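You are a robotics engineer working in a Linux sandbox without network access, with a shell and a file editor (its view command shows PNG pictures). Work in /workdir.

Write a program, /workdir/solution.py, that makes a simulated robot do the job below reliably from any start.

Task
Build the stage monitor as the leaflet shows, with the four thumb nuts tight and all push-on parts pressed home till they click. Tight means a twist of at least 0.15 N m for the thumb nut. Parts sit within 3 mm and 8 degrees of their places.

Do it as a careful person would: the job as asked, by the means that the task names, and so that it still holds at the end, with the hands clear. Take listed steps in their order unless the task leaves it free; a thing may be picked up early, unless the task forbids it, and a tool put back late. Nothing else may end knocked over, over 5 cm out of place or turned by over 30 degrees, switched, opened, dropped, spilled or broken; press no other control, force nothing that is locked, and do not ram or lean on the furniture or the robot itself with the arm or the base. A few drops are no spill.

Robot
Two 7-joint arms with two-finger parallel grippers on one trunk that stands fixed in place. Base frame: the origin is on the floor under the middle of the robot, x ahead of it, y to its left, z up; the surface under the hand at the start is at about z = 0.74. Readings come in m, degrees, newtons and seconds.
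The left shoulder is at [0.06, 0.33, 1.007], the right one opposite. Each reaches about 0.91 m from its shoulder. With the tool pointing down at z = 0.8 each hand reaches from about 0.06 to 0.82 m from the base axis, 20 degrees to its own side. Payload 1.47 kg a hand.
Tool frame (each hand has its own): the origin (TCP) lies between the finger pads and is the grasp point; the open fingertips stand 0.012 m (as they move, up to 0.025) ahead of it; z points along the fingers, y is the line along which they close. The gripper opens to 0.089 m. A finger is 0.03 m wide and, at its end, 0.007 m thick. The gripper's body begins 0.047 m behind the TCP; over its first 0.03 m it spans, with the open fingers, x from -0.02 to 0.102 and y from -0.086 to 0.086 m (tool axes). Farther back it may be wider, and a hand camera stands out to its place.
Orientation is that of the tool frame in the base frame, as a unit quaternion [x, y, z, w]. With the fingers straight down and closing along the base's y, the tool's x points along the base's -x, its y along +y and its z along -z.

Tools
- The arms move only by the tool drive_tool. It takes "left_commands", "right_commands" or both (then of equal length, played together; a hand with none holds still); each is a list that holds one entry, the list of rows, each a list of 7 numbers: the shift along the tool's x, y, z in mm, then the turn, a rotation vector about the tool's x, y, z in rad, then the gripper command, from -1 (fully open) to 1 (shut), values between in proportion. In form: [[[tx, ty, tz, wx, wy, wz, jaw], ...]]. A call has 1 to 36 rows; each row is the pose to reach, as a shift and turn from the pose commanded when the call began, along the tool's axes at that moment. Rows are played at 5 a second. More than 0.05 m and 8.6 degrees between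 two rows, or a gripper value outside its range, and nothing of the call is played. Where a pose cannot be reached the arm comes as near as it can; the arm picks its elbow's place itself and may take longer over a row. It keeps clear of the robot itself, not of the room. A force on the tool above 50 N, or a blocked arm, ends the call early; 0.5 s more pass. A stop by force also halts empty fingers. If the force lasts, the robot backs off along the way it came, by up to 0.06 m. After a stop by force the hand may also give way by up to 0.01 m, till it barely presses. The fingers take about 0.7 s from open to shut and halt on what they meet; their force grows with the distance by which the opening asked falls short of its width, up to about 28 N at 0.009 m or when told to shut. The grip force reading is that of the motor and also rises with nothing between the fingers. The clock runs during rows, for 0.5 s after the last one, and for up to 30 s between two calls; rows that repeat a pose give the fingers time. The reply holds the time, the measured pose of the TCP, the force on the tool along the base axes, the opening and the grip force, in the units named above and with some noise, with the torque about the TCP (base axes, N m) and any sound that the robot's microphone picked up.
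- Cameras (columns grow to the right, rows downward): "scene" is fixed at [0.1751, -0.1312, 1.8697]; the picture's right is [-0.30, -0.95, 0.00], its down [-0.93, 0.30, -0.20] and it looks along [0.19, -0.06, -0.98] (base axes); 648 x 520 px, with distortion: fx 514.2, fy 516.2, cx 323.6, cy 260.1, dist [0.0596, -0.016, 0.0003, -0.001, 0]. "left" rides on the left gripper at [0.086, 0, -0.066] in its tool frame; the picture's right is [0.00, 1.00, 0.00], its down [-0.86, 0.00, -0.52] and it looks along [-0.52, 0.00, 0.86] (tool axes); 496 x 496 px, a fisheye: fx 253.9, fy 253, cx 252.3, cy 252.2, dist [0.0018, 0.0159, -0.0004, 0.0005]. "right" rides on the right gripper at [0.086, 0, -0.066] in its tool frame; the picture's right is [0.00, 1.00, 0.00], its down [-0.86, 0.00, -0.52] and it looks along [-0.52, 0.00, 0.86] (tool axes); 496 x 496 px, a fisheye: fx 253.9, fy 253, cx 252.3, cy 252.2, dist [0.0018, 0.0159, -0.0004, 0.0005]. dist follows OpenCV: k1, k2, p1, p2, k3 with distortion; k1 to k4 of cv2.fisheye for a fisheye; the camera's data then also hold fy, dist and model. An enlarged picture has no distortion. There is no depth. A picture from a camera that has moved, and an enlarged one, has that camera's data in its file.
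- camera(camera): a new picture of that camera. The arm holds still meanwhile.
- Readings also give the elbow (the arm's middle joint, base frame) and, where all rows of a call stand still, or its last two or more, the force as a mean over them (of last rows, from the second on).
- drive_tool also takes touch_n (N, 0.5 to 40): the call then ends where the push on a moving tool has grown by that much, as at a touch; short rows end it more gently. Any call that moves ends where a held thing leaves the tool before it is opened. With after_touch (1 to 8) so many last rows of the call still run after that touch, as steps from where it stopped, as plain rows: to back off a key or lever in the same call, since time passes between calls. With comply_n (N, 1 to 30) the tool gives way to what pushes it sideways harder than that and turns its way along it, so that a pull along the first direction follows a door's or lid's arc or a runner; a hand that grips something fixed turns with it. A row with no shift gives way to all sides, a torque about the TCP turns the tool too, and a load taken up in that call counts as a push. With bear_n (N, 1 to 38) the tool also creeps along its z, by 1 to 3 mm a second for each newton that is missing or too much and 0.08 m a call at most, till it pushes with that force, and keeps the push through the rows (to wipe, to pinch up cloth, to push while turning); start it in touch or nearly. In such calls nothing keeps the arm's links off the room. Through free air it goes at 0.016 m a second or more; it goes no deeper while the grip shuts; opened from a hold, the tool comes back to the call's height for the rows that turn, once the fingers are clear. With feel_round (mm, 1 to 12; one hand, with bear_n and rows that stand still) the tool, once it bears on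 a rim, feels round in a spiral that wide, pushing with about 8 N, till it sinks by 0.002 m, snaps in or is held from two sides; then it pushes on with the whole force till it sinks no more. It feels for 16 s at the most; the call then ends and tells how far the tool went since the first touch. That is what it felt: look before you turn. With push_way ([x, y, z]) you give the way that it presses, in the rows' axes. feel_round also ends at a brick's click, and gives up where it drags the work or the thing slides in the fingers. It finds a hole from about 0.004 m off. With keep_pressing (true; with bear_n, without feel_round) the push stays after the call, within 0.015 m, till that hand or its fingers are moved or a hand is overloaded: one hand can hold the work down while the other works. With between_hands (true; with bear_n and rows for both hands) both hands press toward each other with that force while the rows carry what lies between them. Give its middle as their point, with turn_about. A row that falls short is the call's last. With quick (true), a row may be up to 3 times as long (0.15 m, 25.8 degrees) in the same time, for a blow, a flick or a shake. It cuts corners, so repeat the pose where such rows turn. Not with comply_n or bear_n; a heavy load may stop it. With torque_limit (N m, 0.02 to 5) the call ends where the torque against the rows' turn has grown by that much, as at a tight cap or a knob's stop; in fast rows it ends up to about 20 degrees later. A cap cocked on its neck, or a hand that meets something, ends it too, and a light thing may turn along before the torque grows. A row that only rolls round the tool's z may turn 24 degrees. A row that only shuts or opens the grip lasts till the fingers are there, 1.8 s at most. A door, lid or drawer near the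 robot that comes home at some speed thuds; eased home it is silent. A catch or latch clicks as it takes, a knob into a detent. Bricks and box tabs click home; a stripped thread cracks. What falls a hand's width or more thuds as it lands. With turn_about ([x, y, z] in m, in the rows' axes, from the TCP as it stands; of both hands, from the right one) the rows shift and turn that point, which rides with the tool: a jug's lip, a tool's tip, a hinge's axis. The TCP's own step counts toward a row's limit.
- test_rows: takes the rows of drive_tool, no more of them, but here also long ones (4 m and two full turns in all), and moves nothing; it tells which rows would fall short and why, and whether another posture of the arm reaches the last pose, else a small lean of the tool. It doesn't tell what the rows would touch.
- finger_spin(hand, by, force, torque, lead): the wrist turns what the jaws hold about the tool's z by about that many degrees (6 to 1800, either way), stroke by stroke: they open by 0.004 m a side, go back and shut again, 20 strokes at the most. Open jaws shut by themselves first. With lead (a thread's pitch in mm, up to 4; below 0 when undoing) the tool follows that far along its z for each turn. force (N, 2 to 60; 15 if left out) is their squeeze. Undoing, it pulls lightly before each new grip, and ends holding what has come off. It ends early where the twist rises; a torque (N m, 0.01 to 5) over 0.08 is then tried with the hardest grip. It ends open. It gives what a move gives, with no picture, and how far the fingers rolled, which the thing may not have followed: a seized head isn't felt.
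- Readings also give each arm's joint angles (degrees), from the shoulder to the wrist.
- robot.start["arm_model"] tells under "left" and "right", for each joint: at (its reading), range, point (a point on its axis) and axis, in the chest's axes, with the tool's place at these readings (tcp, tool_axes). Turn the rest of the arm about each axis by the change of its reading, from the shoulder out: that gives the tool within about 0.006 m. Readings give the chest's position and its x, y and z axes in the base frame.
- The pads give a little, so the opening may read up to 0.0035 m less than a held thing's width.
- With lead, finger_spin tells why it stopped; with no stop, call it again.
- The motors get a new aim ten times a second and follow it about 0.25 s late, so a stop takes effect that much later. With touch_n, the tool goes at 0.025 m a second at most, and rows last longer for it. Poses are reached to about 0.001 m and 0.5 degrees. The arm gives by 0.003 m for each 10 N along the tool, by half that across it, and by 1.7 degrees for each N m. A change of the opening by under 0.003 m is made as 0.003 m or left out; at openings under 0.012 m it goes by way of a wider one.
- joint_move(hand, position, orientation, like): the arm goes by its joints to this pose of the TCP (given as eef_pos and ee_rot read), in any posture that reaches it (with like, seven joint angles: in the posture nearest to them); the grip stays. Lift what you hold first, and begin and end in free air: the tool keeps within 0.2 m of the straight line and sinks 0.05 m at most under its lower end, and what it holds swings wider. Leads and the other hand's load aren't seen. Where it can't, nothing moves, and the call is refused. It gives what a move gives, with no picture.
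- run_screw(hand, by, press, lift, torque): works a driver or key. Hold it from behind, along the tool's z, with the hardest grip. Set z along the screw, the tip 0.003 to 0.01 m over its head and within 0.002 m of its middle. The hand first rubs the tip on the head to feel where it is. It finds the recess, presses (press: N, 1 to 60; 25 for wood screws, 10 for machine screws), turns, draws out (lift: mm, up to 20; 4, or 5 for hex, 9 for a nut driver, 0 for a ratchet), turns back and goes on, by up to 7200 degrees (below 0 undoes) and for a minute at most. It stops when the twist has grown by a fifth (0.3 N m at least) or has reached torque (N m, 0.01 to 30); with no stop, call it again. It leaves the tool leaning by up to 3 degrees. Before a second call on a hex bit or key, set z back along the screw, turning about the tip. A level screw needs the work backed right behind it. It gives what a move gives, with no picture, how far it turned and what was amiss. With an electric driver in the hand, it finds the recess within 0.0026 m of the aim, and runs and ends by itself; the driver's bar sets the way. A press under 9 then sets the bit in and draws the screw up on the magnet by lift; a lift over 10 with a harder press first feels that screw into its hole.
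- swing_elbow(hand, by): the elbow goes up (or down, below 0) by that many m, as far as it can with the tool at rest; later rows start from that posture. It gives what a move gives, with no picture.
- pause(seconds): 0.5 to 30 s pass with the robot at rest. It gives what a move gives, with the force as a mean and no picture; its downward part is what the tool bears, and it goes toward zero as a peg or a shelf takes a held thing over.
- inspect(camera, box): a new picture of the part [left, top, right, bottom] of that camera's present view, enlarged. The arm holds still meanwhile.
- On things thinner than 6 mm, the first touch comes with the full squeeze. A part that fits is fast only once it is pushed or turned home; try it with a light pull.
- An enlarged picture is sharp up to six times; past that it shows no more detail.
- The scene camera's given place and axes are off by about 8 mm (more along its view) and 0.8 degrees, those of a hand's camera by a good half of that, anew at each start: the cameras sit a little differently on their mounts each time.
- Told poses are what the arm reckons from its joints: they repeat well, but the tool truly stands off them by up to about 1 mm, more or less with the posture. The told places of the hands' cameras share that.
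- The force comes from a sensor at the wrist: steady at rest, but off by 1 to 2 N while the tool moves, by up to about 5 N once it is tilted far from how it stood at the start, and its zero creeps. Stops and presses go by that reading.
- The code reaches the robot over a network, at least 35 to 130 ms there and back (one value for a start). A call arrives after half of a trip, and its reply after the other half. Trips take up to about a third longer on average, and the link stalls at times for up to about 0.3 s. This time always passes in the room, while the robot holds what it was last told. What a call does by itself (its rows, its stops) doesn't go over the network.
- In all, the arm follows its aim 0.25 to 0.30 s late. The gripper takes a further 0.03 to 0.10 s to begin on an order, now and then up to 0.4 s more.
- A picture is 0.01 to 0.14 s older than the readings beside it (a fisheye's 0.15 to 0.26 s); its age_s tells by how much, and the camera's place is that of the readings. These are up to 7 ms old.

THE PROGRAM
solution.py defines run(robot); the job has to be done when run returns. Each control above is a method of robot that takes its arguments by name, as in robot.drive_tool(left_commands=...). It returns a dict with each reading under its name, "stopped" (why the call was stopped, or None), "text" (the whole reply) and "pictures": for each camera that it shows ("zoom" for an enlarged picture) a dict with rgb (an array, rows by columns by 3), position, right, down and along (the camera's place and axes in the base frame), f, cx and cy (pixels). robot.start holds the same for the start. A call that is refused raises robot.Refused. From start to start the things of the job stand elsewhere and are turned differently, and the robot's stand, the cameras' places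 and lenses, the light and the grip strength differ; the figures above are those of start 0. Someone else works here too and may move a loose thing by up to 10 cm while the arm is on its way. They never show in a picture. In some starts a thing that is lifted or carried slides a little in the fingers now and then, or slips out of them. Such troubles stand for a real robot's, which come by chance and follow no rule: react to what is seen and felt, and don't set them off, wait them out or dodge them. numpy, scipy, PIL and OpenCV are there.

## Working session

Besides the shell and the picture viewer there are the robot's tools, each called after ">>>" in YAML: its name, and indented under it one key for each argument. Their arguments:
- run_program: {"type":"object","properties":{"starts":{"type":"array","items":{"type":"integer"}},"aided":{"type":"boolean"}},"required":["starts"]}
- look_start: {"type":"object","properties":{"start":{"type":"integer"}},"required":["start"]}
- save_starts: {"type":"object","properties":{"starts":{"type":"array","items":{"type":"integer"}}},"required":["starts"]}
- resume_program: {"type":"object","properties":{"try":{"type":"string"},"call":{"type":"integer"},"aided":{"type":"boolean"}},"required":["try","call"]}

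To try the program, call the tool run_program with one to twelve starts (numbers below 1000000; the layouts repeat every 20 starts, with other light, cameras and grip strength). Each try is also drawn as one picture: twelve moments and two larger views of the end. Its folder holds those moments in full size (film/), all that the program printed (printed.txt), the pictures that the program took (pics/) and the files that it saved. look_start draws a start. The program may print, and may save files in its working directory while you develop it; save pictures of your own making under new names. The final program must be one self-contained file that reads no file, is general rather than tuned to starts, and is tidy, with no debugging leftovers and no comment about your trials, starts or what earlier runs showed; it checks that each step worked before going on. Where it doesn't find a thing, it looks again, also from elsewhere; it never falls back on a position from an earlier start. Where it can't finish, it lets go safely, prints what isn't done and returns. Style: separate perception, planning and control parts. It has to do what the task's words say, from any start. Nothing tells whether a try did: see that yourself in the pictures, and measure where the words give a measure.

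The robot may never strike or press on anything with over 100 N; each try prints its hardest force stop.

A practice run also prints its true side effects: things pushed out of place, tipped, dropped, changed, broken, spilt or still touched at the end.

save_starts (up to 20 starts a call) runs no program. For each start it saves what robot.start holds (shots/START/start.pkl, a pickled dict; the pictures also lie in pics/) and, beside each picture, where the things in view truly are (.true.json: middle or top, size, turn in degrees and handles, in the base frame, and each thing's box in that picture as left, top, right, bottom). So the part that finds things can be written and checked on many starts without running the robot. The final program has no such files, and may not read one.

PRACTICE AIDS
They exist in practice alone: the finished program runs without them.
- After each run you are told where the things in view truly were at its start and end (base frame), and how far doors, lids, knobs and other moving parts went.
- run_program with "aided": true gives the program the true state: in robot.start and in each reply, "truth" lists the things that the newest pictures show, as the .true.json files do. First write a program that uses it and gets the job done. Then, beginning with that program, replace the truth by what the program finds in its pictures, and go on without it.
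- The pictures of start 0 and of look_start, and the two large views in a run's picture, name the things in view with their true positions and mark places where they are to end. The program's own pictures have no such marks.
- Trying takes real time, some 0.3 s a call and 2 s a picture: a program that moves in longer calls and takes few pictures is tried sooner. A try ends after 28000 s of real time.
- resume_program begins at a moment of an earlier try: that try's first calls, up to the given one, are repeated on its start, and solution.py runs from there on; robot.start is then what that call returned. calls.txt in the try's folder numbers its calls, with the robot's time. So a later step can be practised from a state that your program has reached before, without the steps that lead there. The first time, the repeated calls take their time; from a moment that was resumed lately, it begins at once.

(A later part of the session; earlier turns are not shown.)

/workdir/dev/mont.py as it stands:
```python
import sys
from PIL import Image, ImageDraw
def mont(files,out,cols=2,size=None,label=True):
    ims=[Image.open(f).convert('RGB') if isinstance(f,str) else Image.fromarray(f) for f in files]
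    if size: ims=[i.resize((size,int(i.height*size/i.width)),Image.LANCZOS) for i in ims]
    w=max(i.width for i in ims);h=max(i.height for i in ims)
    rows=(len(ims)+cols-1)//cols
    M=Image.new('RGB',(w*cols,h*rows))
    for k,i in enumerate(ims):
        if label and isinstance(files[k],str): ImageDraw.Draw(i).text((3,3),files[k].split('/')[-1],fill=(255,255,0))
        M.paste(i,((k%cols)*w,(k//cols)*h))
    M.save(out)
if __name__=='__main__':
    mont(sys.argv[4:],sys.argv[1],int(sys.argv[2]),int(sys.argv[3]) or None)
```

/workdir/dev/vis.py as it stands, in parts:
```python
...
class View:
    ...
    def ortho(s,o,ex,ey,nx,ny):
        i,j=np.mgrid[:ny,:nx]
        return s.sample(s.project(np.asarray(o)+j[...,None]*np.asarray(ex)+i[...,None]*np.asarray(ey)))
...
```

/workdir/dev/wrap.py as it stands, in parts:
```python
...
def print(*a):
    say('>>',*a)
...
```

>>> run_program:
  starts: [12,13,14,15,16,17,18,19]
  aided: true

```text
start 12: the program ran to its end; ended at 90 s after 115 calls; force stops 0; side effects: none; picture: runs/012_start12/film.png
truly, at the start (base frame, m): woofer gasket middle [0.347, 0.154, 0.755], turned -94.0 degrees; yellow-cone woofer middle [0.509, 0.172, 0.782], turned -173.0 degrees; dome tweeter middle [0.537, -0.445, 0.763], turned -90.0 degrees; port tube middle [0.537, -0.525, 0.774], turned -90.0 degrees; port tube middle [0.537, -0.6, 0.774], turned -90.0 degrees; thumb nut middle [0.329, -0.67, 0.746], turned -136.0 degrees; thumb nut middle [0.475, -0.545, 0.751], turned -83.0 degrees; thumb nut middle [0.282, -0.506, 0.751], turned 14.0 degrees; thumb nut middle [0.371, -0.571, 0.751], turned -38.0 degrees; tweeter horn middle [0.455, -0.445, 0.757], turned -90.0 degrees; guard bar middle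 [0.461, 0.047, 0.771], turned -94.0 degrees; guard bar middle [0.458, 0.005, 0.771], turned -94.0 degrees; rubber bumper middle [0.31, -0.43, 0.753], turned -90.0 degrees; rubber bumper middle [0.322, -0.469, 0.753], turned 135.0 degrees; rubber bumper middle [0.31, -0.542, 0.753], turned -90.0 degrees; rubber bumper middle [0.386, -0.485, 0.753], turned -179.0 degrees
truly, at the end (base frame, m): woofer gasket middle [0.347, 0.154, 0.755], turned -94.0 degrees; yellow-cone woofer middle [0.509, 0.172, 0.782], turned -173.0 degrees; dome tweeter middle [0.537, -0.445, 0.763], turned -90.0 degrees; port tube middle [0.537, -0.525, 0.774], turned -90.0 degrees; port tube middle [0.537, -0.6, 0.774], turned -90.0 degrees; thumb nut middle [0.329, -0.67, 0.746], turned -136.0 degrees; thumb nut middle [0.475, -0.545, 0.751], turned -83.0 degrees; thumb nut middle [0.282, -0.506, 0.751], turned 14.0 degrees; thumb nut middle [0.371, -0.571, 0.751], turned -38.0 degrees; tweeter horn middle [0.455, -0.445, 0.757], turned -90.0 degrees; guard bar middle [0.461, 0.047, 0.771], turned -94.0 degrees; guard bar middle [0.458, 0.005, 0.771], turned -94.0 degrees; rubber bumper middle [0.31, -0.43, 0.753], turned -90.0 degrees; rubber bumper middle [0.322, -0.469, 0.753], turned 135.0 degrees; rubber bumper middle [0.31, -0.542, 0.753], turned -90.0 degrees; rubber bumper middle [0.386, -0.485, 0.753], turned -179.0 degrees

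start 13: the program ran to its end; ended at 84 s after 115 calls; force stops 0; side effects: none; picture: runs/012_start13/film.png
truly, at the start (base frame, m): woofer gasket middle [0.367, 0.05, 0.755], turned -94.0 degrees; yellow-cone woofer middle [0.55, 0.045, 0.782], turned -172.0 degrees; dome tweeter middle [0.537, -0.545, 0.763], turned -90.0 degrees; port tube middle [0.534, -0.648, 0.763], turned -163.0 degrees; port tube middle [0.546, -0.712, 0.764], turned -82.0 degrees; thumb nut middle [0.37, -0.528, 0.751], turned -104.0 degrees; thumb nut middle [0.363, -0.596, 0.751], turned -88.0 degrees; thumb nut middle [0.419, -0.643, 0.751], turned 176.0 degrees; thumb nut middle [0.285, -0.719, 0.751], turned -83.0 degrees; tweeter horn middle [0.454, -0.567, 0.757], turned -105.0 degrees; guard bar middle [0.481, -0.057, 0.771], turned -94.0 degrees; guard bar middle [0.477, -0.099, 0.771], turned -94.0 degrees; rubber bumper middle [0.31, -0.53, 0.753], turned -90.0 degrees; rubber bumper middle [0.319, -0.772, 0.748], turned -60.0 degrees; rubber bumper middle [0.31, -0.642, 0.753], turned -90.0 degrees; rubber bumper middle [0.377, -0.658, 0.753], turned 161.0 degrees
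truly, at the end (base frame, m): woofer gasket middle [0.367, 0.05, 0.755], turned -94.0 degrees; yellow-cone woofer middle [0.55, 0.045, 0.782], turned -172.0 degrees; dome tweeter middle [0.537, -0.545, 0.763], turned -90.0 degrees; port tube middle [0.534, -0.648, 0.763], turned -163.0 degrees; port tube middle [0.546, -0.712, 0.764], turned -82.0 degrees; thumb nut middle [0.37, -0.528, 0.751], turned -104.0 degrees; thumb nut middle [0.363, -0.596, 0.751], turned -88.0 degrees; thumb nut middle [0.419, -0.643, 0.751], turned 176.0 degrees; thumb nut middle [0.285, -0.719, 0.751], turned -83.0 degrees; tweeter horn middle [0.454, -0.567, 0.757], turned -105.0 degrees; guard bar middle [0.481, -0.057, 0.771], turned -94.0 degrees; guard bar middle [0.477, -0.099, 0.771], turned -94.0 degrees; rubber bumper middle [0.31, -0.53, 0.753], turned -90.0 degrees; rubber bumper middle [0.319, -0.772, 0.748], turned -60.0 degrees; rubber bumper middle [0.31, -0.642, 0.753], turned -90.0 degrees; rubber bumper middle [0.377, -0.658, 0.753], turned 161.0 degrees

start 14: the program ran to its end; ended at 91 s after 115 calls; force stops 0; side effects: none; picture: runs/012_start14/film.png
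truly, at the start (base frame, m): woofer gasket middle [0.347, 0.144, 0.755], turned -88.0 degrees; yellow-cone woofer middle [0.502, 0.168, 0.782], turned 24.0 degrees; dome tweeter middle [0.537, -0.445, 0.763], turned -90.0 degrees; port tube middle [0.518, -0.537, 0.764], turned -179.0 degrees; port tube middle [0.537, -0.6, 0.774], turned -90.0 degrees; thumb nut middle [0.38, -0.43, 0.751], turned -90.0 degrees; thumb nut middle [0.38, -0.486, 0.751], turned -90.0 degrees; thumb nut middle [0.353, -0.537, 0.751], turned 165.0 degrees; thumb nut middle [0.351, -0.623, 0.751], turned 119.0 degrees; tweeter horn middle [0.468, -0.458, 0.757], turned 175.0 degrees; guard bar middle [0.471, 0.05, 0.771], turned -88.0 degrees; guard bar middle [0.472, 0.008, 0.771], turned -88.0 degrees; rubber bumper middle [0.31, -0.43, 0.753], turned -90.0 degrees; rubber bumper middle [0.477, -0.671, 0.748], turned 174.0 degrees; rubber bumper middle [0.373, -0.577, 0.753], turned 65.0 degrees; rubber bumper middle [0.31, -0.598, 0.753], turned -90.0 degrees
truly, at the end (base frame, m): woofer gasket middle [0.347, 0.144, 0.755], turned -88.0 degrees; yellow-cone woofer middle [0.502, 0.168, 0.782], turned 24.0 degrees; dome tweeter middle [0.537, -0.445, 0.763], turned -90.0 degrees; port tube middle [0.518, -0.537, 0.764], turned -179.0 degrees; port tube middle [0.537, -0.6, 0.774], turned -90.0 degrees; thumb nut middle [0.38, -0.43, 0.751], turned -90.0 degrees; thumb nut middle [0.38, -0.486, 0.751], turned -90.0 degrees; thumb nut middle [0.353, -0.537, 0.751], turned 165.0 degrees; thumb nut middle [0.351, -0.623, 0.751], turned 119.0 degrees; tweeter horn middle [0.468, -0.458, 0.757], turned 175.0 degrees; guard bar middle [0.471, 0.05, 0.771], turned -88.0 degrees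; guard bar middle [0.472, 0.008, 0.771], turned -88.0 degrees; rubber bumper middle [0.31, -0.43, 0.753], turned -90.0 degrees; rubber bumper middle [0.477, -0.671, 0.748], turned 174.0 degrees; rubber bumper middle [0.373, -0.577, 0.753], turned 65.0 degrees; rubber bumper middle [0.31, -0.598, 0.753], turned -90.0 degrees

start 15: the program ran to its end; ended at 83 s after 115 calls; force stops 0; side effects: none; picture: runs/012_start15/film.png
truly, at the start (base frame, m): woofer gasket middle [0.343, 0.06, 0.755], turned -95.0 degrees; yellow-cone woofer middle [0.495, 0.048, 0.782], turned -95.0 degrees; dome tweeter middle [0.537, -0.545, 0.763], turned -90.0 degrees; port tube middle [0.639, -0.735, 0.759], turned -18.0 degrees; port tube middle [0.496, -0.721, 0.767], turned 93.0 degrees; thumb nut middle [0.367, -0.536, 0.751], turned 142.0 degrees; thumb nut middle [0.414, -0.725, 0.751], turned -23.0 degrees; thumb nut middle [0.398, -0.669, 0.751], turned -104.0 degrees; thumb nut middle [0.347, -0.711, 0.751], turned -69.0 degrees; tweeter horn middle [0.455, -0.545, 0.757], turned -90.0 degrees; guard bar middle [0.456, -0.047, 0.771], turned -95.0 degrees; guard bar middle [0.453, -0.089, 0.771], turned -95.0 degrees; rubber bumper middle [0.301, -0.56, 0.753], turned 160.0 degrees; rubber bumper middle [0.344, -0.579, 0.753], turned -25.0 degrees; rubber bumper middle [0.342, -0.65, 0.753], turned -152.0 degrees; rubber bumper middle [0.41, -0.614, 0.753], turned -112.0 degrees
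truly, at the end (base frame, m): woofer gasket middle [0.343, 0.06, 0.755], turned -95.0 degrees; yellow-cone woofer middle [0.495, 0.048, 0.782], turned -95.0 degrees; dome tweeter middle [0.537, -0.545, 0.763], turned -90.0 degrees; port tube middle [0.639, -0.735, 0.759], turned -18.0 degrees; port tube middle [0.496, -0.721, 0.767], turned 93.0 degrees; thumb nut middle [0.367, -0.536, 0.751], turned 142.0 degrees; thumb nut middle [0.414, -0.725, 0.751], turned -23.0 degrees; thumb nut middle [0.398, -0.669, 0.751], turned -104.0 degrees; thumb nut middle [0.347, -0.711, 0.751], turned -69.0 degrees; tweeter horn middle [0.455, -0.545, 0.757], turned -90.0 degrees; guard bar middle [0.456, -0.047, 0.771], turned -95.0 degrees; guard bar middle [0.453, -0.089, 0.771], turned -95.0 degrees; rubber bumper middle [0.301, -0.56, 0.753], turned 160.0 degrees; rubber bumper middle [0.344, -0.579, 0.753], turned -25.0 degrees; rubber bumper middle [0.342, -0.65, 0.753], turned -152.0 degrees; rubber bumper middle [0.41, -0.614, 0.753], turned -112.0 degrees

start 16: the program ran to its end; ended at 87 s after 115 calls; force stops 0; side effects: none; picture: runs/012_start16/film.png
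truly, at the start (base frame, m): woofer gasket middle [0.349, 0.151, 0.755], turned -90.0 degrees; yellow-cone woofer middle [0.499, 0.182, 0.782], turned 171.0 degrees; dome tweeter middle [0.537, -0.445, 0.763], turned -90.0 degrees; port tube middle [0.537, -0.525, 0.774], turned -90.0 degrees; port tube middle [0.549, -0.605, 0.764], turned 11.0 degrees; thumb nut middle [0.431, -0.655, 0.746], turned -59.0 degrees; thumb nut middle [0.39, -0.539, 0.751], turned -33.0 degrees; thumb nut middle [0.349, -0.545, 0.751], turned -109.0 degrees; thumb nut middle [0.38, -0.598, 0.751], turned -90.0 degrees; tweeter horn middle [0.455, -0.445, 0.757], turned -90.0 degrees; guard bar middle [0.47, 0.053, 0.771], turned -90.0 degrees; guard bar middle [0.47, 0.011, 0.771], turned -90.0 degrees; rubber bumper middle [0.344, -0.47, 0.753], turned -97.0 degrees; rubber bumper middle [0.318, -0.427, 0.753], turned -5.0 degrees; rubber bumper middle [0.307, -0.555, 0.753], turned 153.0 degrees; rubber bumper middle [0.31, -0.598, 0.753], turned -90.0 degrees
truly, at the end (base frame, m): woofer gasket middle [0.349, 0.151, 0.755], turned -90.0 degrees; yellow-cone woofer middle [0.499, 0.182, 0.782], turned 171.0 degrees; dome tweeter middle [0.537, -0.445, 0.763], turned -90.0 degrees; port tube middle [0.537, -0.525, 0.774], turned -90.0 degrees; port tube middle [0.549, -0.605, 0.764], turned 11.0 degrees; thumb nut middle [0.431, -0.655, 0.746], turned -59.0 degrees; thumb nut middle [0.39, -0.539, 0.751], turned -33.0 degrees; thumb nut middle [0.349, -0.545, 0.751], turned -109.0 degrees; thumb nut middle [0.38, -0.598, 0.751], turned -90.0 degrees; tweeter horn middle [0.455, -0.445, 0.757], turned -90.0 degrees; guard bar middle [0.47, 0.053, 0.771], turned -90.0 degrees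; guard bar middle [0.47, 0.011, 0.771], turned -90.0 degrees; rubber bumper middle [0.344, -0.47, 0.753], turned -97.0 degrees; rubber bumper middle [0.318, -0.427, 0.753], turned -5.0 degrees; rubber bumper middle [0.307, -0.555, 0.753], turned 153.0 degrees; rubber bumper middle [0.31, -0.598, 0.753], turned -90.0 degrees

start 17: the program ran to its end; ended at 83 s after 115 calls; force stops 0; side effects: none; picture: runs/012_start17/film.png
truly, at the start (base frame, m): woofer gasket middle [0.449, 0.101, 0.755], turned -90.0 degrees; yellow-cone woofer middle [0.603, 0.133, 0.782], turned -106.0 degrees; dome tweeter middle [0.637, -0.495, 0.763], turned -90.0 degrees; port tube middle [0.637, -0.575, 0.774], turned -90.0 degrees; port tube middle [0.652, -0.646, 0.764], turned 103.0 degrees; thumb nut middle [0.438, -0.493, 0.751], turned -41.0 degrees; thumb nut middle [0.515, -0.574, 0.751], turned 13.0 degrees; thumb nut middle [0.483, -0.656, 0.751], turned -88.0 degrees; thumb nut middle [0.6, -0.644, 0.751], turned -69.0 degrees; tweeter horn middle [0.555, -0.495, 0.757], turned -90.0 degrees; guard bar middle [0.57, 0.003, 0.771], turned -90.0 degrees; guard bar middle [0.57, -0.039, 0.771], turned -90.0 degrees; rubber bumper middle [0.466, -0.712, 0.748], turned 66.0 degrees; rubber bumper middle [0.387, -0.495, 0.753], turned -30.0 degrees; rubber bumper middle [0.393, -0.565, 0.753], turned -135.0 degrees; rubber bumper middle [0.41, -0.648, 0.753], turned -90.0 degrees
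truly, at the end (base frame, m): woofer gasket middle [0.449, 0.101, 0.755], turned -90.0 degrees; yellow-cone woofer middle [0.603, 0.133, 0.782], turned -106.0 degrees; dome tweeter middle [0.637, -0.495, 0.763], turned -90.0 degrees; port tube middle [0.637, -0.575, 0.774], turned -90.0 degrees; port tube middle [0.652, -0.646, 0.764], turned 103.0 degrees; thumb nut middle [0.438, -0.493, 0.751], turned -41.0 degrees; thumb nut middle [0.515, -0.574, 0.751], turned 13.0 degrees; thumb nut middle [0.483, -0.656, 0.751], turned -88.0 degrees; thumb nut middle [0.6, -0.644, 0.751], turned -69.0 degrees; tweeter horn middle [0.555, -0.495, 0.757], turned -90.0 degrees; guard bar middle [0.57, 0.003, 0.771], turned -90.0 degrees; guard bar middle [0.57, -0.039, 0.771], turned -90.0 degrees; rubber bumper middle [0.466, -0.712, 0.748], turned 66.0 degrees; rubber bumper middle [0.387, -0.495, 0.753], turned -30.0 degrees; rubber bumper middle [0.393, -0.565, 0.753], turned -135.0 degrees; rubber bumper middle [0.41, -0.648, 0.753], turned -90.0 degrees

start 18: the program ran to its end; ended at 86 s after 115 calls; force stops 0; side effects: none; picture: runs/012_start18/film.png
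truly, at the start (base frame, m): woofer gasket middle [0.393, 0.082, 0.755], turned -90.0 degrees; yellow-cone woofer middle [0.563, 0.091, 0.782], turned 44.0 degrees; dome tweeter middle [0.587, -0.495, 0.763], turned -90.0 degrees; port tube middle [0.597, -0.555, 0.764], turned 142.0 degrees; port tube middle [0.563, -0.642, 0.764], turned 10.0 degrees; thumb nut middle [0.427, -0.522, 0.751], turned -50.0 degrees; thumb nut middle [0.647, -0.638, 0.746], turned -172.0 degrees; thumb nut middle [0.398, -0.58, 0.751], turned 38.0 degrees; thumb nut middle [0.459, -0.638, 0.751], turned -117.0 degrees; tweeter horn middle [0.505, -0.495, 0.757], turned -90.0 degrees; guard bar middle [0.514, -0.015, 0.771], turned -90.0 degrees; guard bar middle [0.515, -0.057, 0.771], turned -90.0 degrees; rubber bumper middle [0.383, -0.478, 0.753], turned -130.0 degrees; rubber bumper middle [0.339, -0.514, 0.753], turned -65.0 degrees; rubber bumper middle [0.331, -0.595, 0.753], turned -161.0 degrees; rubber bumper middle [0.61, -0.648, 0.753], turned -1.0 degrees
truly, at the end (base frame, m): woofer gasket middle [0.393, 0.082, 0.755], turned -90.0 degrees; yellow-cone woofer middle [0.563, 0.091, 0.782], turned 44.0 degrees; dome tweeter middle [0.587, -0.495, 0.763], turned -90.0 degrees; port tube middle [0.597, -0.555, 0.764], turned 142.0 degrees; port tube middle [0.563, -0.642, 0.764], turned 10.0 degrees; thumb nut middle [0.427, -0.522, 0.751], turned -50.0 degrees; thumb nut middle [0.647, -0.638, 0.746], turned -172.0 degrees; thumb nut middle [0.398, -0.58, 0.751], turned 38.0 degrees; thumb nut middle [0.459, -0.638, 0.751], turned -117.0 degrees; tweeter horn middle [0.505, -0.495, 0.757], turned -90.0 degrees; guard bar middle [0.514, -0.015, 0.771], turned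 -90.0 degrees; guard bar middle [0.515, -0.057, 0.771], turned -90.0 degrees; rubber bumper middle [0.383, -0.478, 0.753], turned -130.0 degrees; rubber bumper middle [0.339, -0.514, 0.753], turned -65.0 degrees; rubber bumper middle [0.331, -0.595, 0.753], turned -161.0 degrees; rubber bumper middle [0.61, -0.648, 0.753], turned -1.0 degrees

start 19: the program ran to its end; ended at 93 s after 115 calls; force stops 0; side effects: none; picture: runs/012_start19/film.png
truly, at the start (base frame, m): woofer gasket middle [0.399, 0.146, 0.755], turned -88.0 degrees; yellow-cone woofer middle [0.551, 0.151, 0.782], turned -88.0 degrees; dome tweeter middle [0.587, -0.445, 0.763], turned -90.0 degrees; port tube middle [0.581, -0.505, 0.764], turned 166.0 degrees; port tube middle [0.587, -0.6, 0.774], turned -90.0 degrees; thumb nut middle [0.359, -0.474, 0.751], turned 154.0 degrees; thumb nut middle [0.43, -0.486, 0.751], turned -90.0 degrees; thumb nut middle [0.468, -0.503, 0.751], turned -123.0 degrees; thumb nut middle [0.541, -0.534, 0.751], turned -103.0 degrees; tweeter horn middle [0.505, -0.445, 0.757], turned -90.0 degrees; guard bar middle [0.522, 0.052, 0.771], turned -88.0 degrees; guard bar middle [0.523, 0.01, 0.771], turned -88.0 degrees; rubber bumper middle [0.34, -0.658, 0.748], turned -130.0 degrees; rubber bumper middle [0.515, -0.667, 0.748], turned -8.0 degrees; rubber bumper middle [0.36, -0.542, 0.753], turned -90.0 degrees; rubber bumper middle [0.36, -0.598, 0.753], turned -90.0 degrees
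truly, at the end (base frame, m): woofer gasket middle [0.399, 0.146, 0.755], turned -88.0 degrees; yellow-cone woofer middle [0.551, 0.151, 0.782], turned -88.0 degrees; dome tweeter middle [0.587, -0.445, 0.763], turned -90.0 degrees; port tube middle [0.581, -0.505, 0.764], turned 166.0 degrees; port tube middle [0.587, -0.6, 0.774], turned -90.0 degrees; thumb nut middle [0.359, -0.474, 0.751], turned 154.0 degrees; thumb nut middle [0.43, -0.486, 0.751], turned -90.0 degrees; thumb nut middle [0.468, -0.503, 0.751], turned -123.0 degrees; thumb nut middle [0.541, -0.534, 0.751], turned -103.0 degrees; tweeter horn middle [0.505, -0.445, 0.757], turned -90.0 degrees; guard bar middle [0.522, 0.052, 0.771], turned -88.0 degrees; guard bar middle [0.523, 0.01, 0.771], turned -88.0 degrees; rubber bumper middle [0.34, -0.658, 0.748], turned -130.0 degrees; rubber bumper middle [0.515, -0.667, 0.748], turned -8.0 degrees; rubber bumper middle [0.36, -0.542, 0.753], turned -90.0 degrees; rubber bumper middle [0.36, -0.598, 0.753], turned -90.0 degrees
```

```bash
cd /workdir; cat > dev/data.py <<'E'
import pickle,glob,os,numpy as np,cv2
np.set_printoptions(suppress=True,precision=2,linewidth=170)
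class Run:
    def __init__(s,d):
        s.d=d;s.log,s.notes=pickle.load(open(d+'/log.pkl','rb'))
    def pic(s,n):
        (c,p),=s.log[n][2]['pictures'].items();p=dict(p)
        p['rgb']=cv2.imread('%s/pics/%03d_%s.png'%(s.d,n,c))[...,::-1].copy();return p
    def tagged(s,tag,side=None): return [n for n,t,k in s.notes if t==tag and (side is None or k.get('side')==side)]
    def truth(s,n=None):
        g=lambda r:(lambda t:t['things'] if isinstance(t,dict) else t)(r.get('truth') or [])
        if n is not None: return g(s.log[n][2])
        o={}
        for k,a,r in s.log:
            for t in g(r): o[t['name'],tuple(t['centre'])]=t
        return list(o.values())
def survey(k): return Run(glob.glob('/workdir/runs/01[12]_start%d'%k)[0])
E
cd dev; python3 - <<'E'
from data import *
for k in range(20):
    r=survey(k);c=[kw['c'] for n,t,kw in r.notes if t=='cab'][0]
    T=r.truth();g=lambda n:[t for t in T if n in t['name']]
    sh=dict(l=np.array([.06,.33]),r=np.array([.06,-.33]));d=lambda p,h:np.linalg.norm(np.array(p[:2])-sh[h])
    w=c+[0,.062]
    print(k,len(T),np.round(c*1e3),'seat L%.2f'%d(w,'l'),'R: woof %.2f gask %.2f bars'%(d(g('cone')[0]['centre'],'r'),d(g('gasket')[0]['centre'],'r')),[round(d(t['centre'],'r'),2) for t in g('bar')],'fuse',[(np.round((np.array(t['centre'])-[*c,.74])*1e3).tolist(),t['tilt'],t['yaw']) for t in g('fuse')],'knob',[t['centre'][2] for t in g('knob')])
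print(set(t['name'] for k in range(20) for t in survey(k).truth()))
print(g('fuse'),g('knob'))
E
```

```text
0 16 [ 441. -205.] seat L0.61 R: woof 0.70 gask 0.56 bars [np.float64(0.54), np.float64(0.54)] fuse [] knob []
1 16 [ 534. -202.] seat L0.67 R: woof 0.74 gask 0.62 bars [np.float64(0.65), np.float64(0.63)] fuse [] knob []
2 16 [ 435. -214.] seat L0.61 R: woof 0.64 gask 0.55 bars [np.float64(0.72), np.float64(0.53)] fuse [] knob []
3 16 [ 486. -208.] seat L0.64 R: woof 0.69 gask 0.60 bars [np.float64(0.6), np.float64(0.57)] fuse [] knob []
4 16 [ 438. -253.] seat L0.64 R: woof 0.64 gask 0.51 bars [np.float64(0.53), np.float64(0.5)] fuse [] knob []
5 16 [ 483. -256.] seat L0.67 R: woof 0.66 gask 0.55 bars [np.float64(0.57), np.float64(0.55)] fuse [] knob []
6 16 [ 540. -253.] seat L0.71 R: woof 0.68 gask 0.58 bars [np.float64(0.58), np.float64(0.58)] fuse [] knob []
7 16 [ 537. -304.] seat L0.74 R: woof 0.67 gask 0.56 bars [np.float64(0.58), np.float64(0.56)] fuse [] knob []
8 16 [ 435. -154.] seat L0.56 R: woof 0.71 gask 0.60 bars [np.float64(0.59), np.float64(0.57)] fuse [] knob []
9 16 [ 537. -208.] seat L0.67 R: woof 0.74 gask 0.64 bars [np.float64(0.65), np.float64(0.62)] fuse [] knob []
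10 16 [ 486. -208.] seat L0.64 R: woof 0.71 gask 0.60 bars [np.float64(0.62), np.float64(0.59)] fuse [] knob []
11 17 [ 438. -160.] seat L0.57 R: woof 0.69 gask 0.61 bars [np.float64(0.59), np.float64(0.56)] fuse [] knob [0.753]
12 16 [ 441. -211.] seat L0.61 R: woof 0.67 gask 0.56 bars [np.float64(0.55), np.float64(0.52)] fuse [] knob []
13 18 [ 435. -310.] seat L0.69 R: woof 0.62 gask 0.49 bars [np.float64(0.5), np.float64(0.48)] fuse [([58.0, -370.0, 14.0], 90, 28.0)] knob [0.753]
14 16 [ 438. -208.] seat L0.61 R: woof 0.67 gask 0.55 bars [np.float64(0.56), np.float64(0.53)] fuse [] knob []
15 16 [ 438. -304.] seat L0.69 R: woof 0.58 gask 0.48 bars [np.float64(0.49), np.float64(0.46)] fuse [] knob []
16 16 [ 435. -205.] seat L0.60 R: woof 0.67 gask 0.56 bars [np.float64(0.56), np.float64(0.53)] fuse [] knob []
17 16 [ 537. -253.] seat L0.71 R: woof 0.71 gask 0.58 bars [np.float64(0.61), np.float64(0.59)] fuse [] knob []
18 16 [ 486. -250.] seat L0.67 R: woof 0.66 gask 0.53 bars [np.float64(0.55), np.float64(0.53)] fuse [] knob []
19 16 [ 489. -208.] seat L0.64 R: woof 0.69 gask 0.58 bars [np.float64(0.6), np.float64(0.57)] fuse [] knob []
{'thumb nut', 'port tube', 'red fuse', 'yellow-cone woofer', 'tweeter horn', 'dome tweeter', 'level knob', 'rubber bumper', 'guard bar', 'woofer gasket'}
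[] []
```

```bash
cd /workdir/dev; python3 - <<'E'
from data import *
from mont import mont
ims=[]
for k in (0,5,9,13,15,18):
    r=survey(k);ims.append(r.pic(r.tagged('survey','right')[k%3]))
mont([i['rgb'] for i in ims],'/tmp/m.png',3)
# table/wood colours
from vis import View
for k in range(20):
    r=survey(k);c=[kw['c'] for n,t,kw in r.notes if t=='cab'][0];o=[]
    for side,tag in(('right','calib'),('right','survey'),('left','calib')):
        v=View(r.pic(r.tagged(tag,side)[0]))
        f=lambda x,y,z:np.median(v.ortho([c[0]+x-.01,c[1]+y-.01,z],[.002,0,0],[0,.002,0],10,10).reshape(-1,3),0).astype(int).tolist()
        o+=[f(.17,-.03,.74),f(.06,-.02,.84)] if tag=='calib' else [f(.22,-.3,.74)]
    print(k,*o)
E
```

```text
[ WARN:0@0.080] global loadsave.cpp:275 findDecoder imread_('/workdir/runs/011_start5/pics/061_right.png'): can't open/read file: check file path/integrity
Traceback (most recent call last):
  File "<stdin>", line 5, in <module>
  File "/workdir/dev/data.py", line 8, in pic
    p['rgb']=cv2.imread('%s/pics/%03d_%s.png'%(s.d,n,c))[...,::-1].copy();return p
             ~~~~~~~~~~~~~~~~~~~~~~~~~~~~~~~~~~~~~~~~~~~^^^^^^^^^^
TypeError: 'NoneType' object is not subscriptable
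```

View /tmp/m.png

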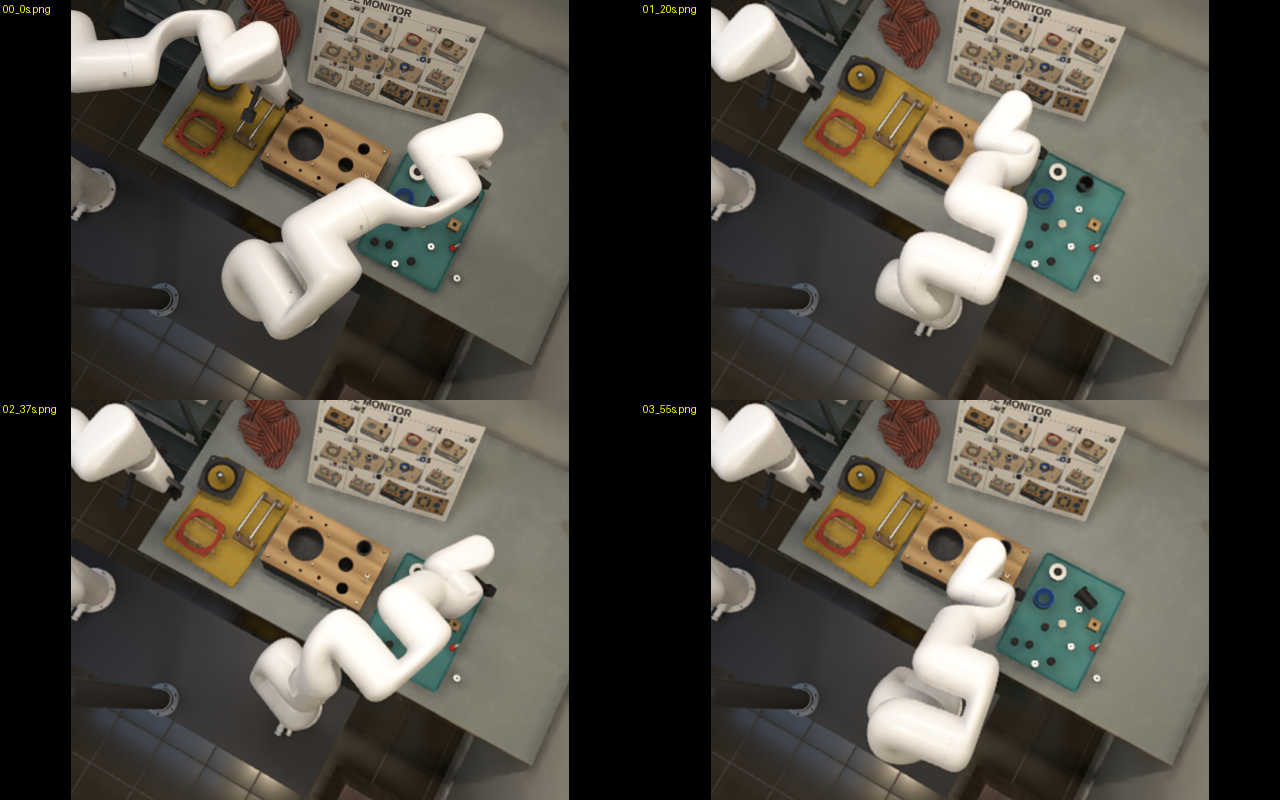

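```bash
cd /workdir; ls runs/011_start5/pics | grep png | tr '\n' ' '; du -sh runs/011_start5; ls runs/006_start12/pics | grep -c png
```

```text
000_left.png 000_right.png 000_scene.png 005_right.png 008_right.png 009_zoom.png 010_zoom.png 014_right.png 015_zoom.png 016_zoom.png 019_right.png 020_zoom.png 021_zoom.png 025_right.png 026_zoom.png 027_zoom.png 031_right.png 032_zoom.png 033_zoom.png 037_right.png 038_zoom.png 039_zoom.png 042_right.png 043_zoom.png 044_zoom.png 045_zoom.png 046_zoom.png 047_zoom.png 048_zoom.png 049_zoom.png 050_zoom.png 051_zoom.png 055_right.png 056_zoom.png 057_zoom.png 058_zoom.png 059_zoom.png 060_zoom.png 061_zoom.png 062_zoom.png 063_zoom.png 064_zoom.png 068_right.png 069_zoom.png 070_zoom.png 071_zoom.png 072_zoom.png 073_zoom.png 074_zoom.png 075_zoom.png 076_zoom.png 077_zoom.png 082_left.png 083_zoom.png 084_zoom.png 088_left.png 089_zoom.png 090_zoom.png 093_left.png 094_zoom.png 095_zoom.png 099_left.png 100_zoom.png 101_zoom.png 104_left.png 105_zoom.png 106_zoom.png 110_left.png 111_zoom.png 112_zoom.png 115_left.png 116_zoom.png 117_zoom.png 118_zoom.png 119_zoom.png 123_left.png 124_zoom.png 125_zoom.png 126_zoom.png 127_zoom.png 28M	runs/011_start5
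73
```

```bash
cd /workdir/dev; python3 - <<'E'
s=open('data.py').read()
s=s.replace("open(d+'/log.pkl','rb'))","open(d+'/log.pkl','rb'))\n        fs=sorted((f for f in glob.glob(d+'/pics/*.png') if not os.path.basename(f).startswith('000')),key=lambda f:int(os.path.basename(f).split('_')[0]))\n        s.files=dict(zip([n for n,l in enumerate(s.log) if l[0] in('camera','inspect')],fs))")
s=s.replace("cv2.imread('%s/pics/%03d_%s.png'%(s.d,n,c))","cv2.imread(s.files[n])")
open('data.py','w').write(s)
E
python3 - <<'E'
from data import *
from mont import mont
ims=[]
for k in (0,5,10,13,15,17):
    r=survey(k);ims.append(r.pic(r.tagged('survey','right')[k%3]))
mont([i['rgb'] for i in ims],'/tmp/m.png',3)
from vis import View
for k in range(20):
    r=survey(k);c=[kw['c'] for n,t,kw in r.notes if t=='cab'][0];o=[]
    for side,tag in(('right','calib'),('right','survey'),('left','calib')):
        v=View(r.pic(r.tagged(tag,side)[0]))
        f=lambda x,y,z:np.median(v.ortho([c[0]+x-.01,c[1]+y-.01,z],[.002,0,0],[0,.002,0],10,10).reshape(-1,3),0).astype(int).tolist()
        o+=[f(-.16,-.03,.74),f(.06,-.02,.84)] if tag=='calib' else [f(.2,-.3,.74)]
    print(k,*o)
E
```

```text
0 [191, 195, 192] [250, 203, 144] [163, 168, 165] [177, 191, 193] [253, 214, 154]
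1 [132, 133, 125] [183, 144, 94] [152, 151, 142] [164, 160, 149] [208, 157, 101]
2 [156, 156, 147] [211, 166, 109] [156, 154, 146] [145, 146, 138] [213, 168, 111]
3 [138, 153, 154] [197, 169, 120] [148, 162, 162] [150, 149, 136] [217, 169, 108]
4 [132, 138, 130] [191, 157, 105] [143, 148, 140] [125, 131, 124] [185, 146, 93]
5 [137, 141, 138] [187, 150, 104] [144, 149, 147] [146, 154, 154] [192, 154, 104]
6 [149, 152, 148] [197, 157, 108] [155, 159, 154] [151, 156, 153] [217, 175, 121]
7 [132, 126, 117] [175, 131, 85] [129, 124, 117] [138, 127, 116] [195, 138, 84]
8 [150, 153, 145] [216, 173, 116] [157, 160, 152] [155, 153, 143] [186, 143, 93]
9 [133, 134, 129] [180, 142, 96] [149, 152, 145] [150, 152, 148] [200, 158, 109]
10 [150, 154, 149] [202, 163, 115] [162, 166, 162] [166, 157, 146] [238, 181, 124]
11 [123, 132, 128] [170, 142, 98] [144, 154, 151] [104, 108, 106] [134, 108, 75]
12 [142, 144, 134] [195, 156, 101] [147, 149, 139] [131, 129, 120] [199, 154, 99]
13 [131, 130, 124] [170, 132, 89] [157, 158, 152] [127, 126, 118] [180, 136, 86]
14 [128, 136, 135] [180, 151, 108] [140, 149, 148] [134, 142, 136] [197, 161, 111]
15 [135, 140, 130] [167, 134, 86] [111, 117, 109] [120, 124, 118] [161, 123, 77]
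16 [141, 150, 144] [195, 162, 109] [146, 155, 150] [139, 141, 131] [197, 152, 98]
17 [151, 149, 140] [201, 156, 103] [155, 153, 143] [152, 151, 143] [205, 156, 101]
18 [133, 135, 128] [177, 139, 92] [144, 146, 138] [121, 123, 120] [178, 139, 93]
19 [139, 148, 142] [188, 157, 106] [154, 165, 158] [144, 144, 137] [197, 152, 99]
```

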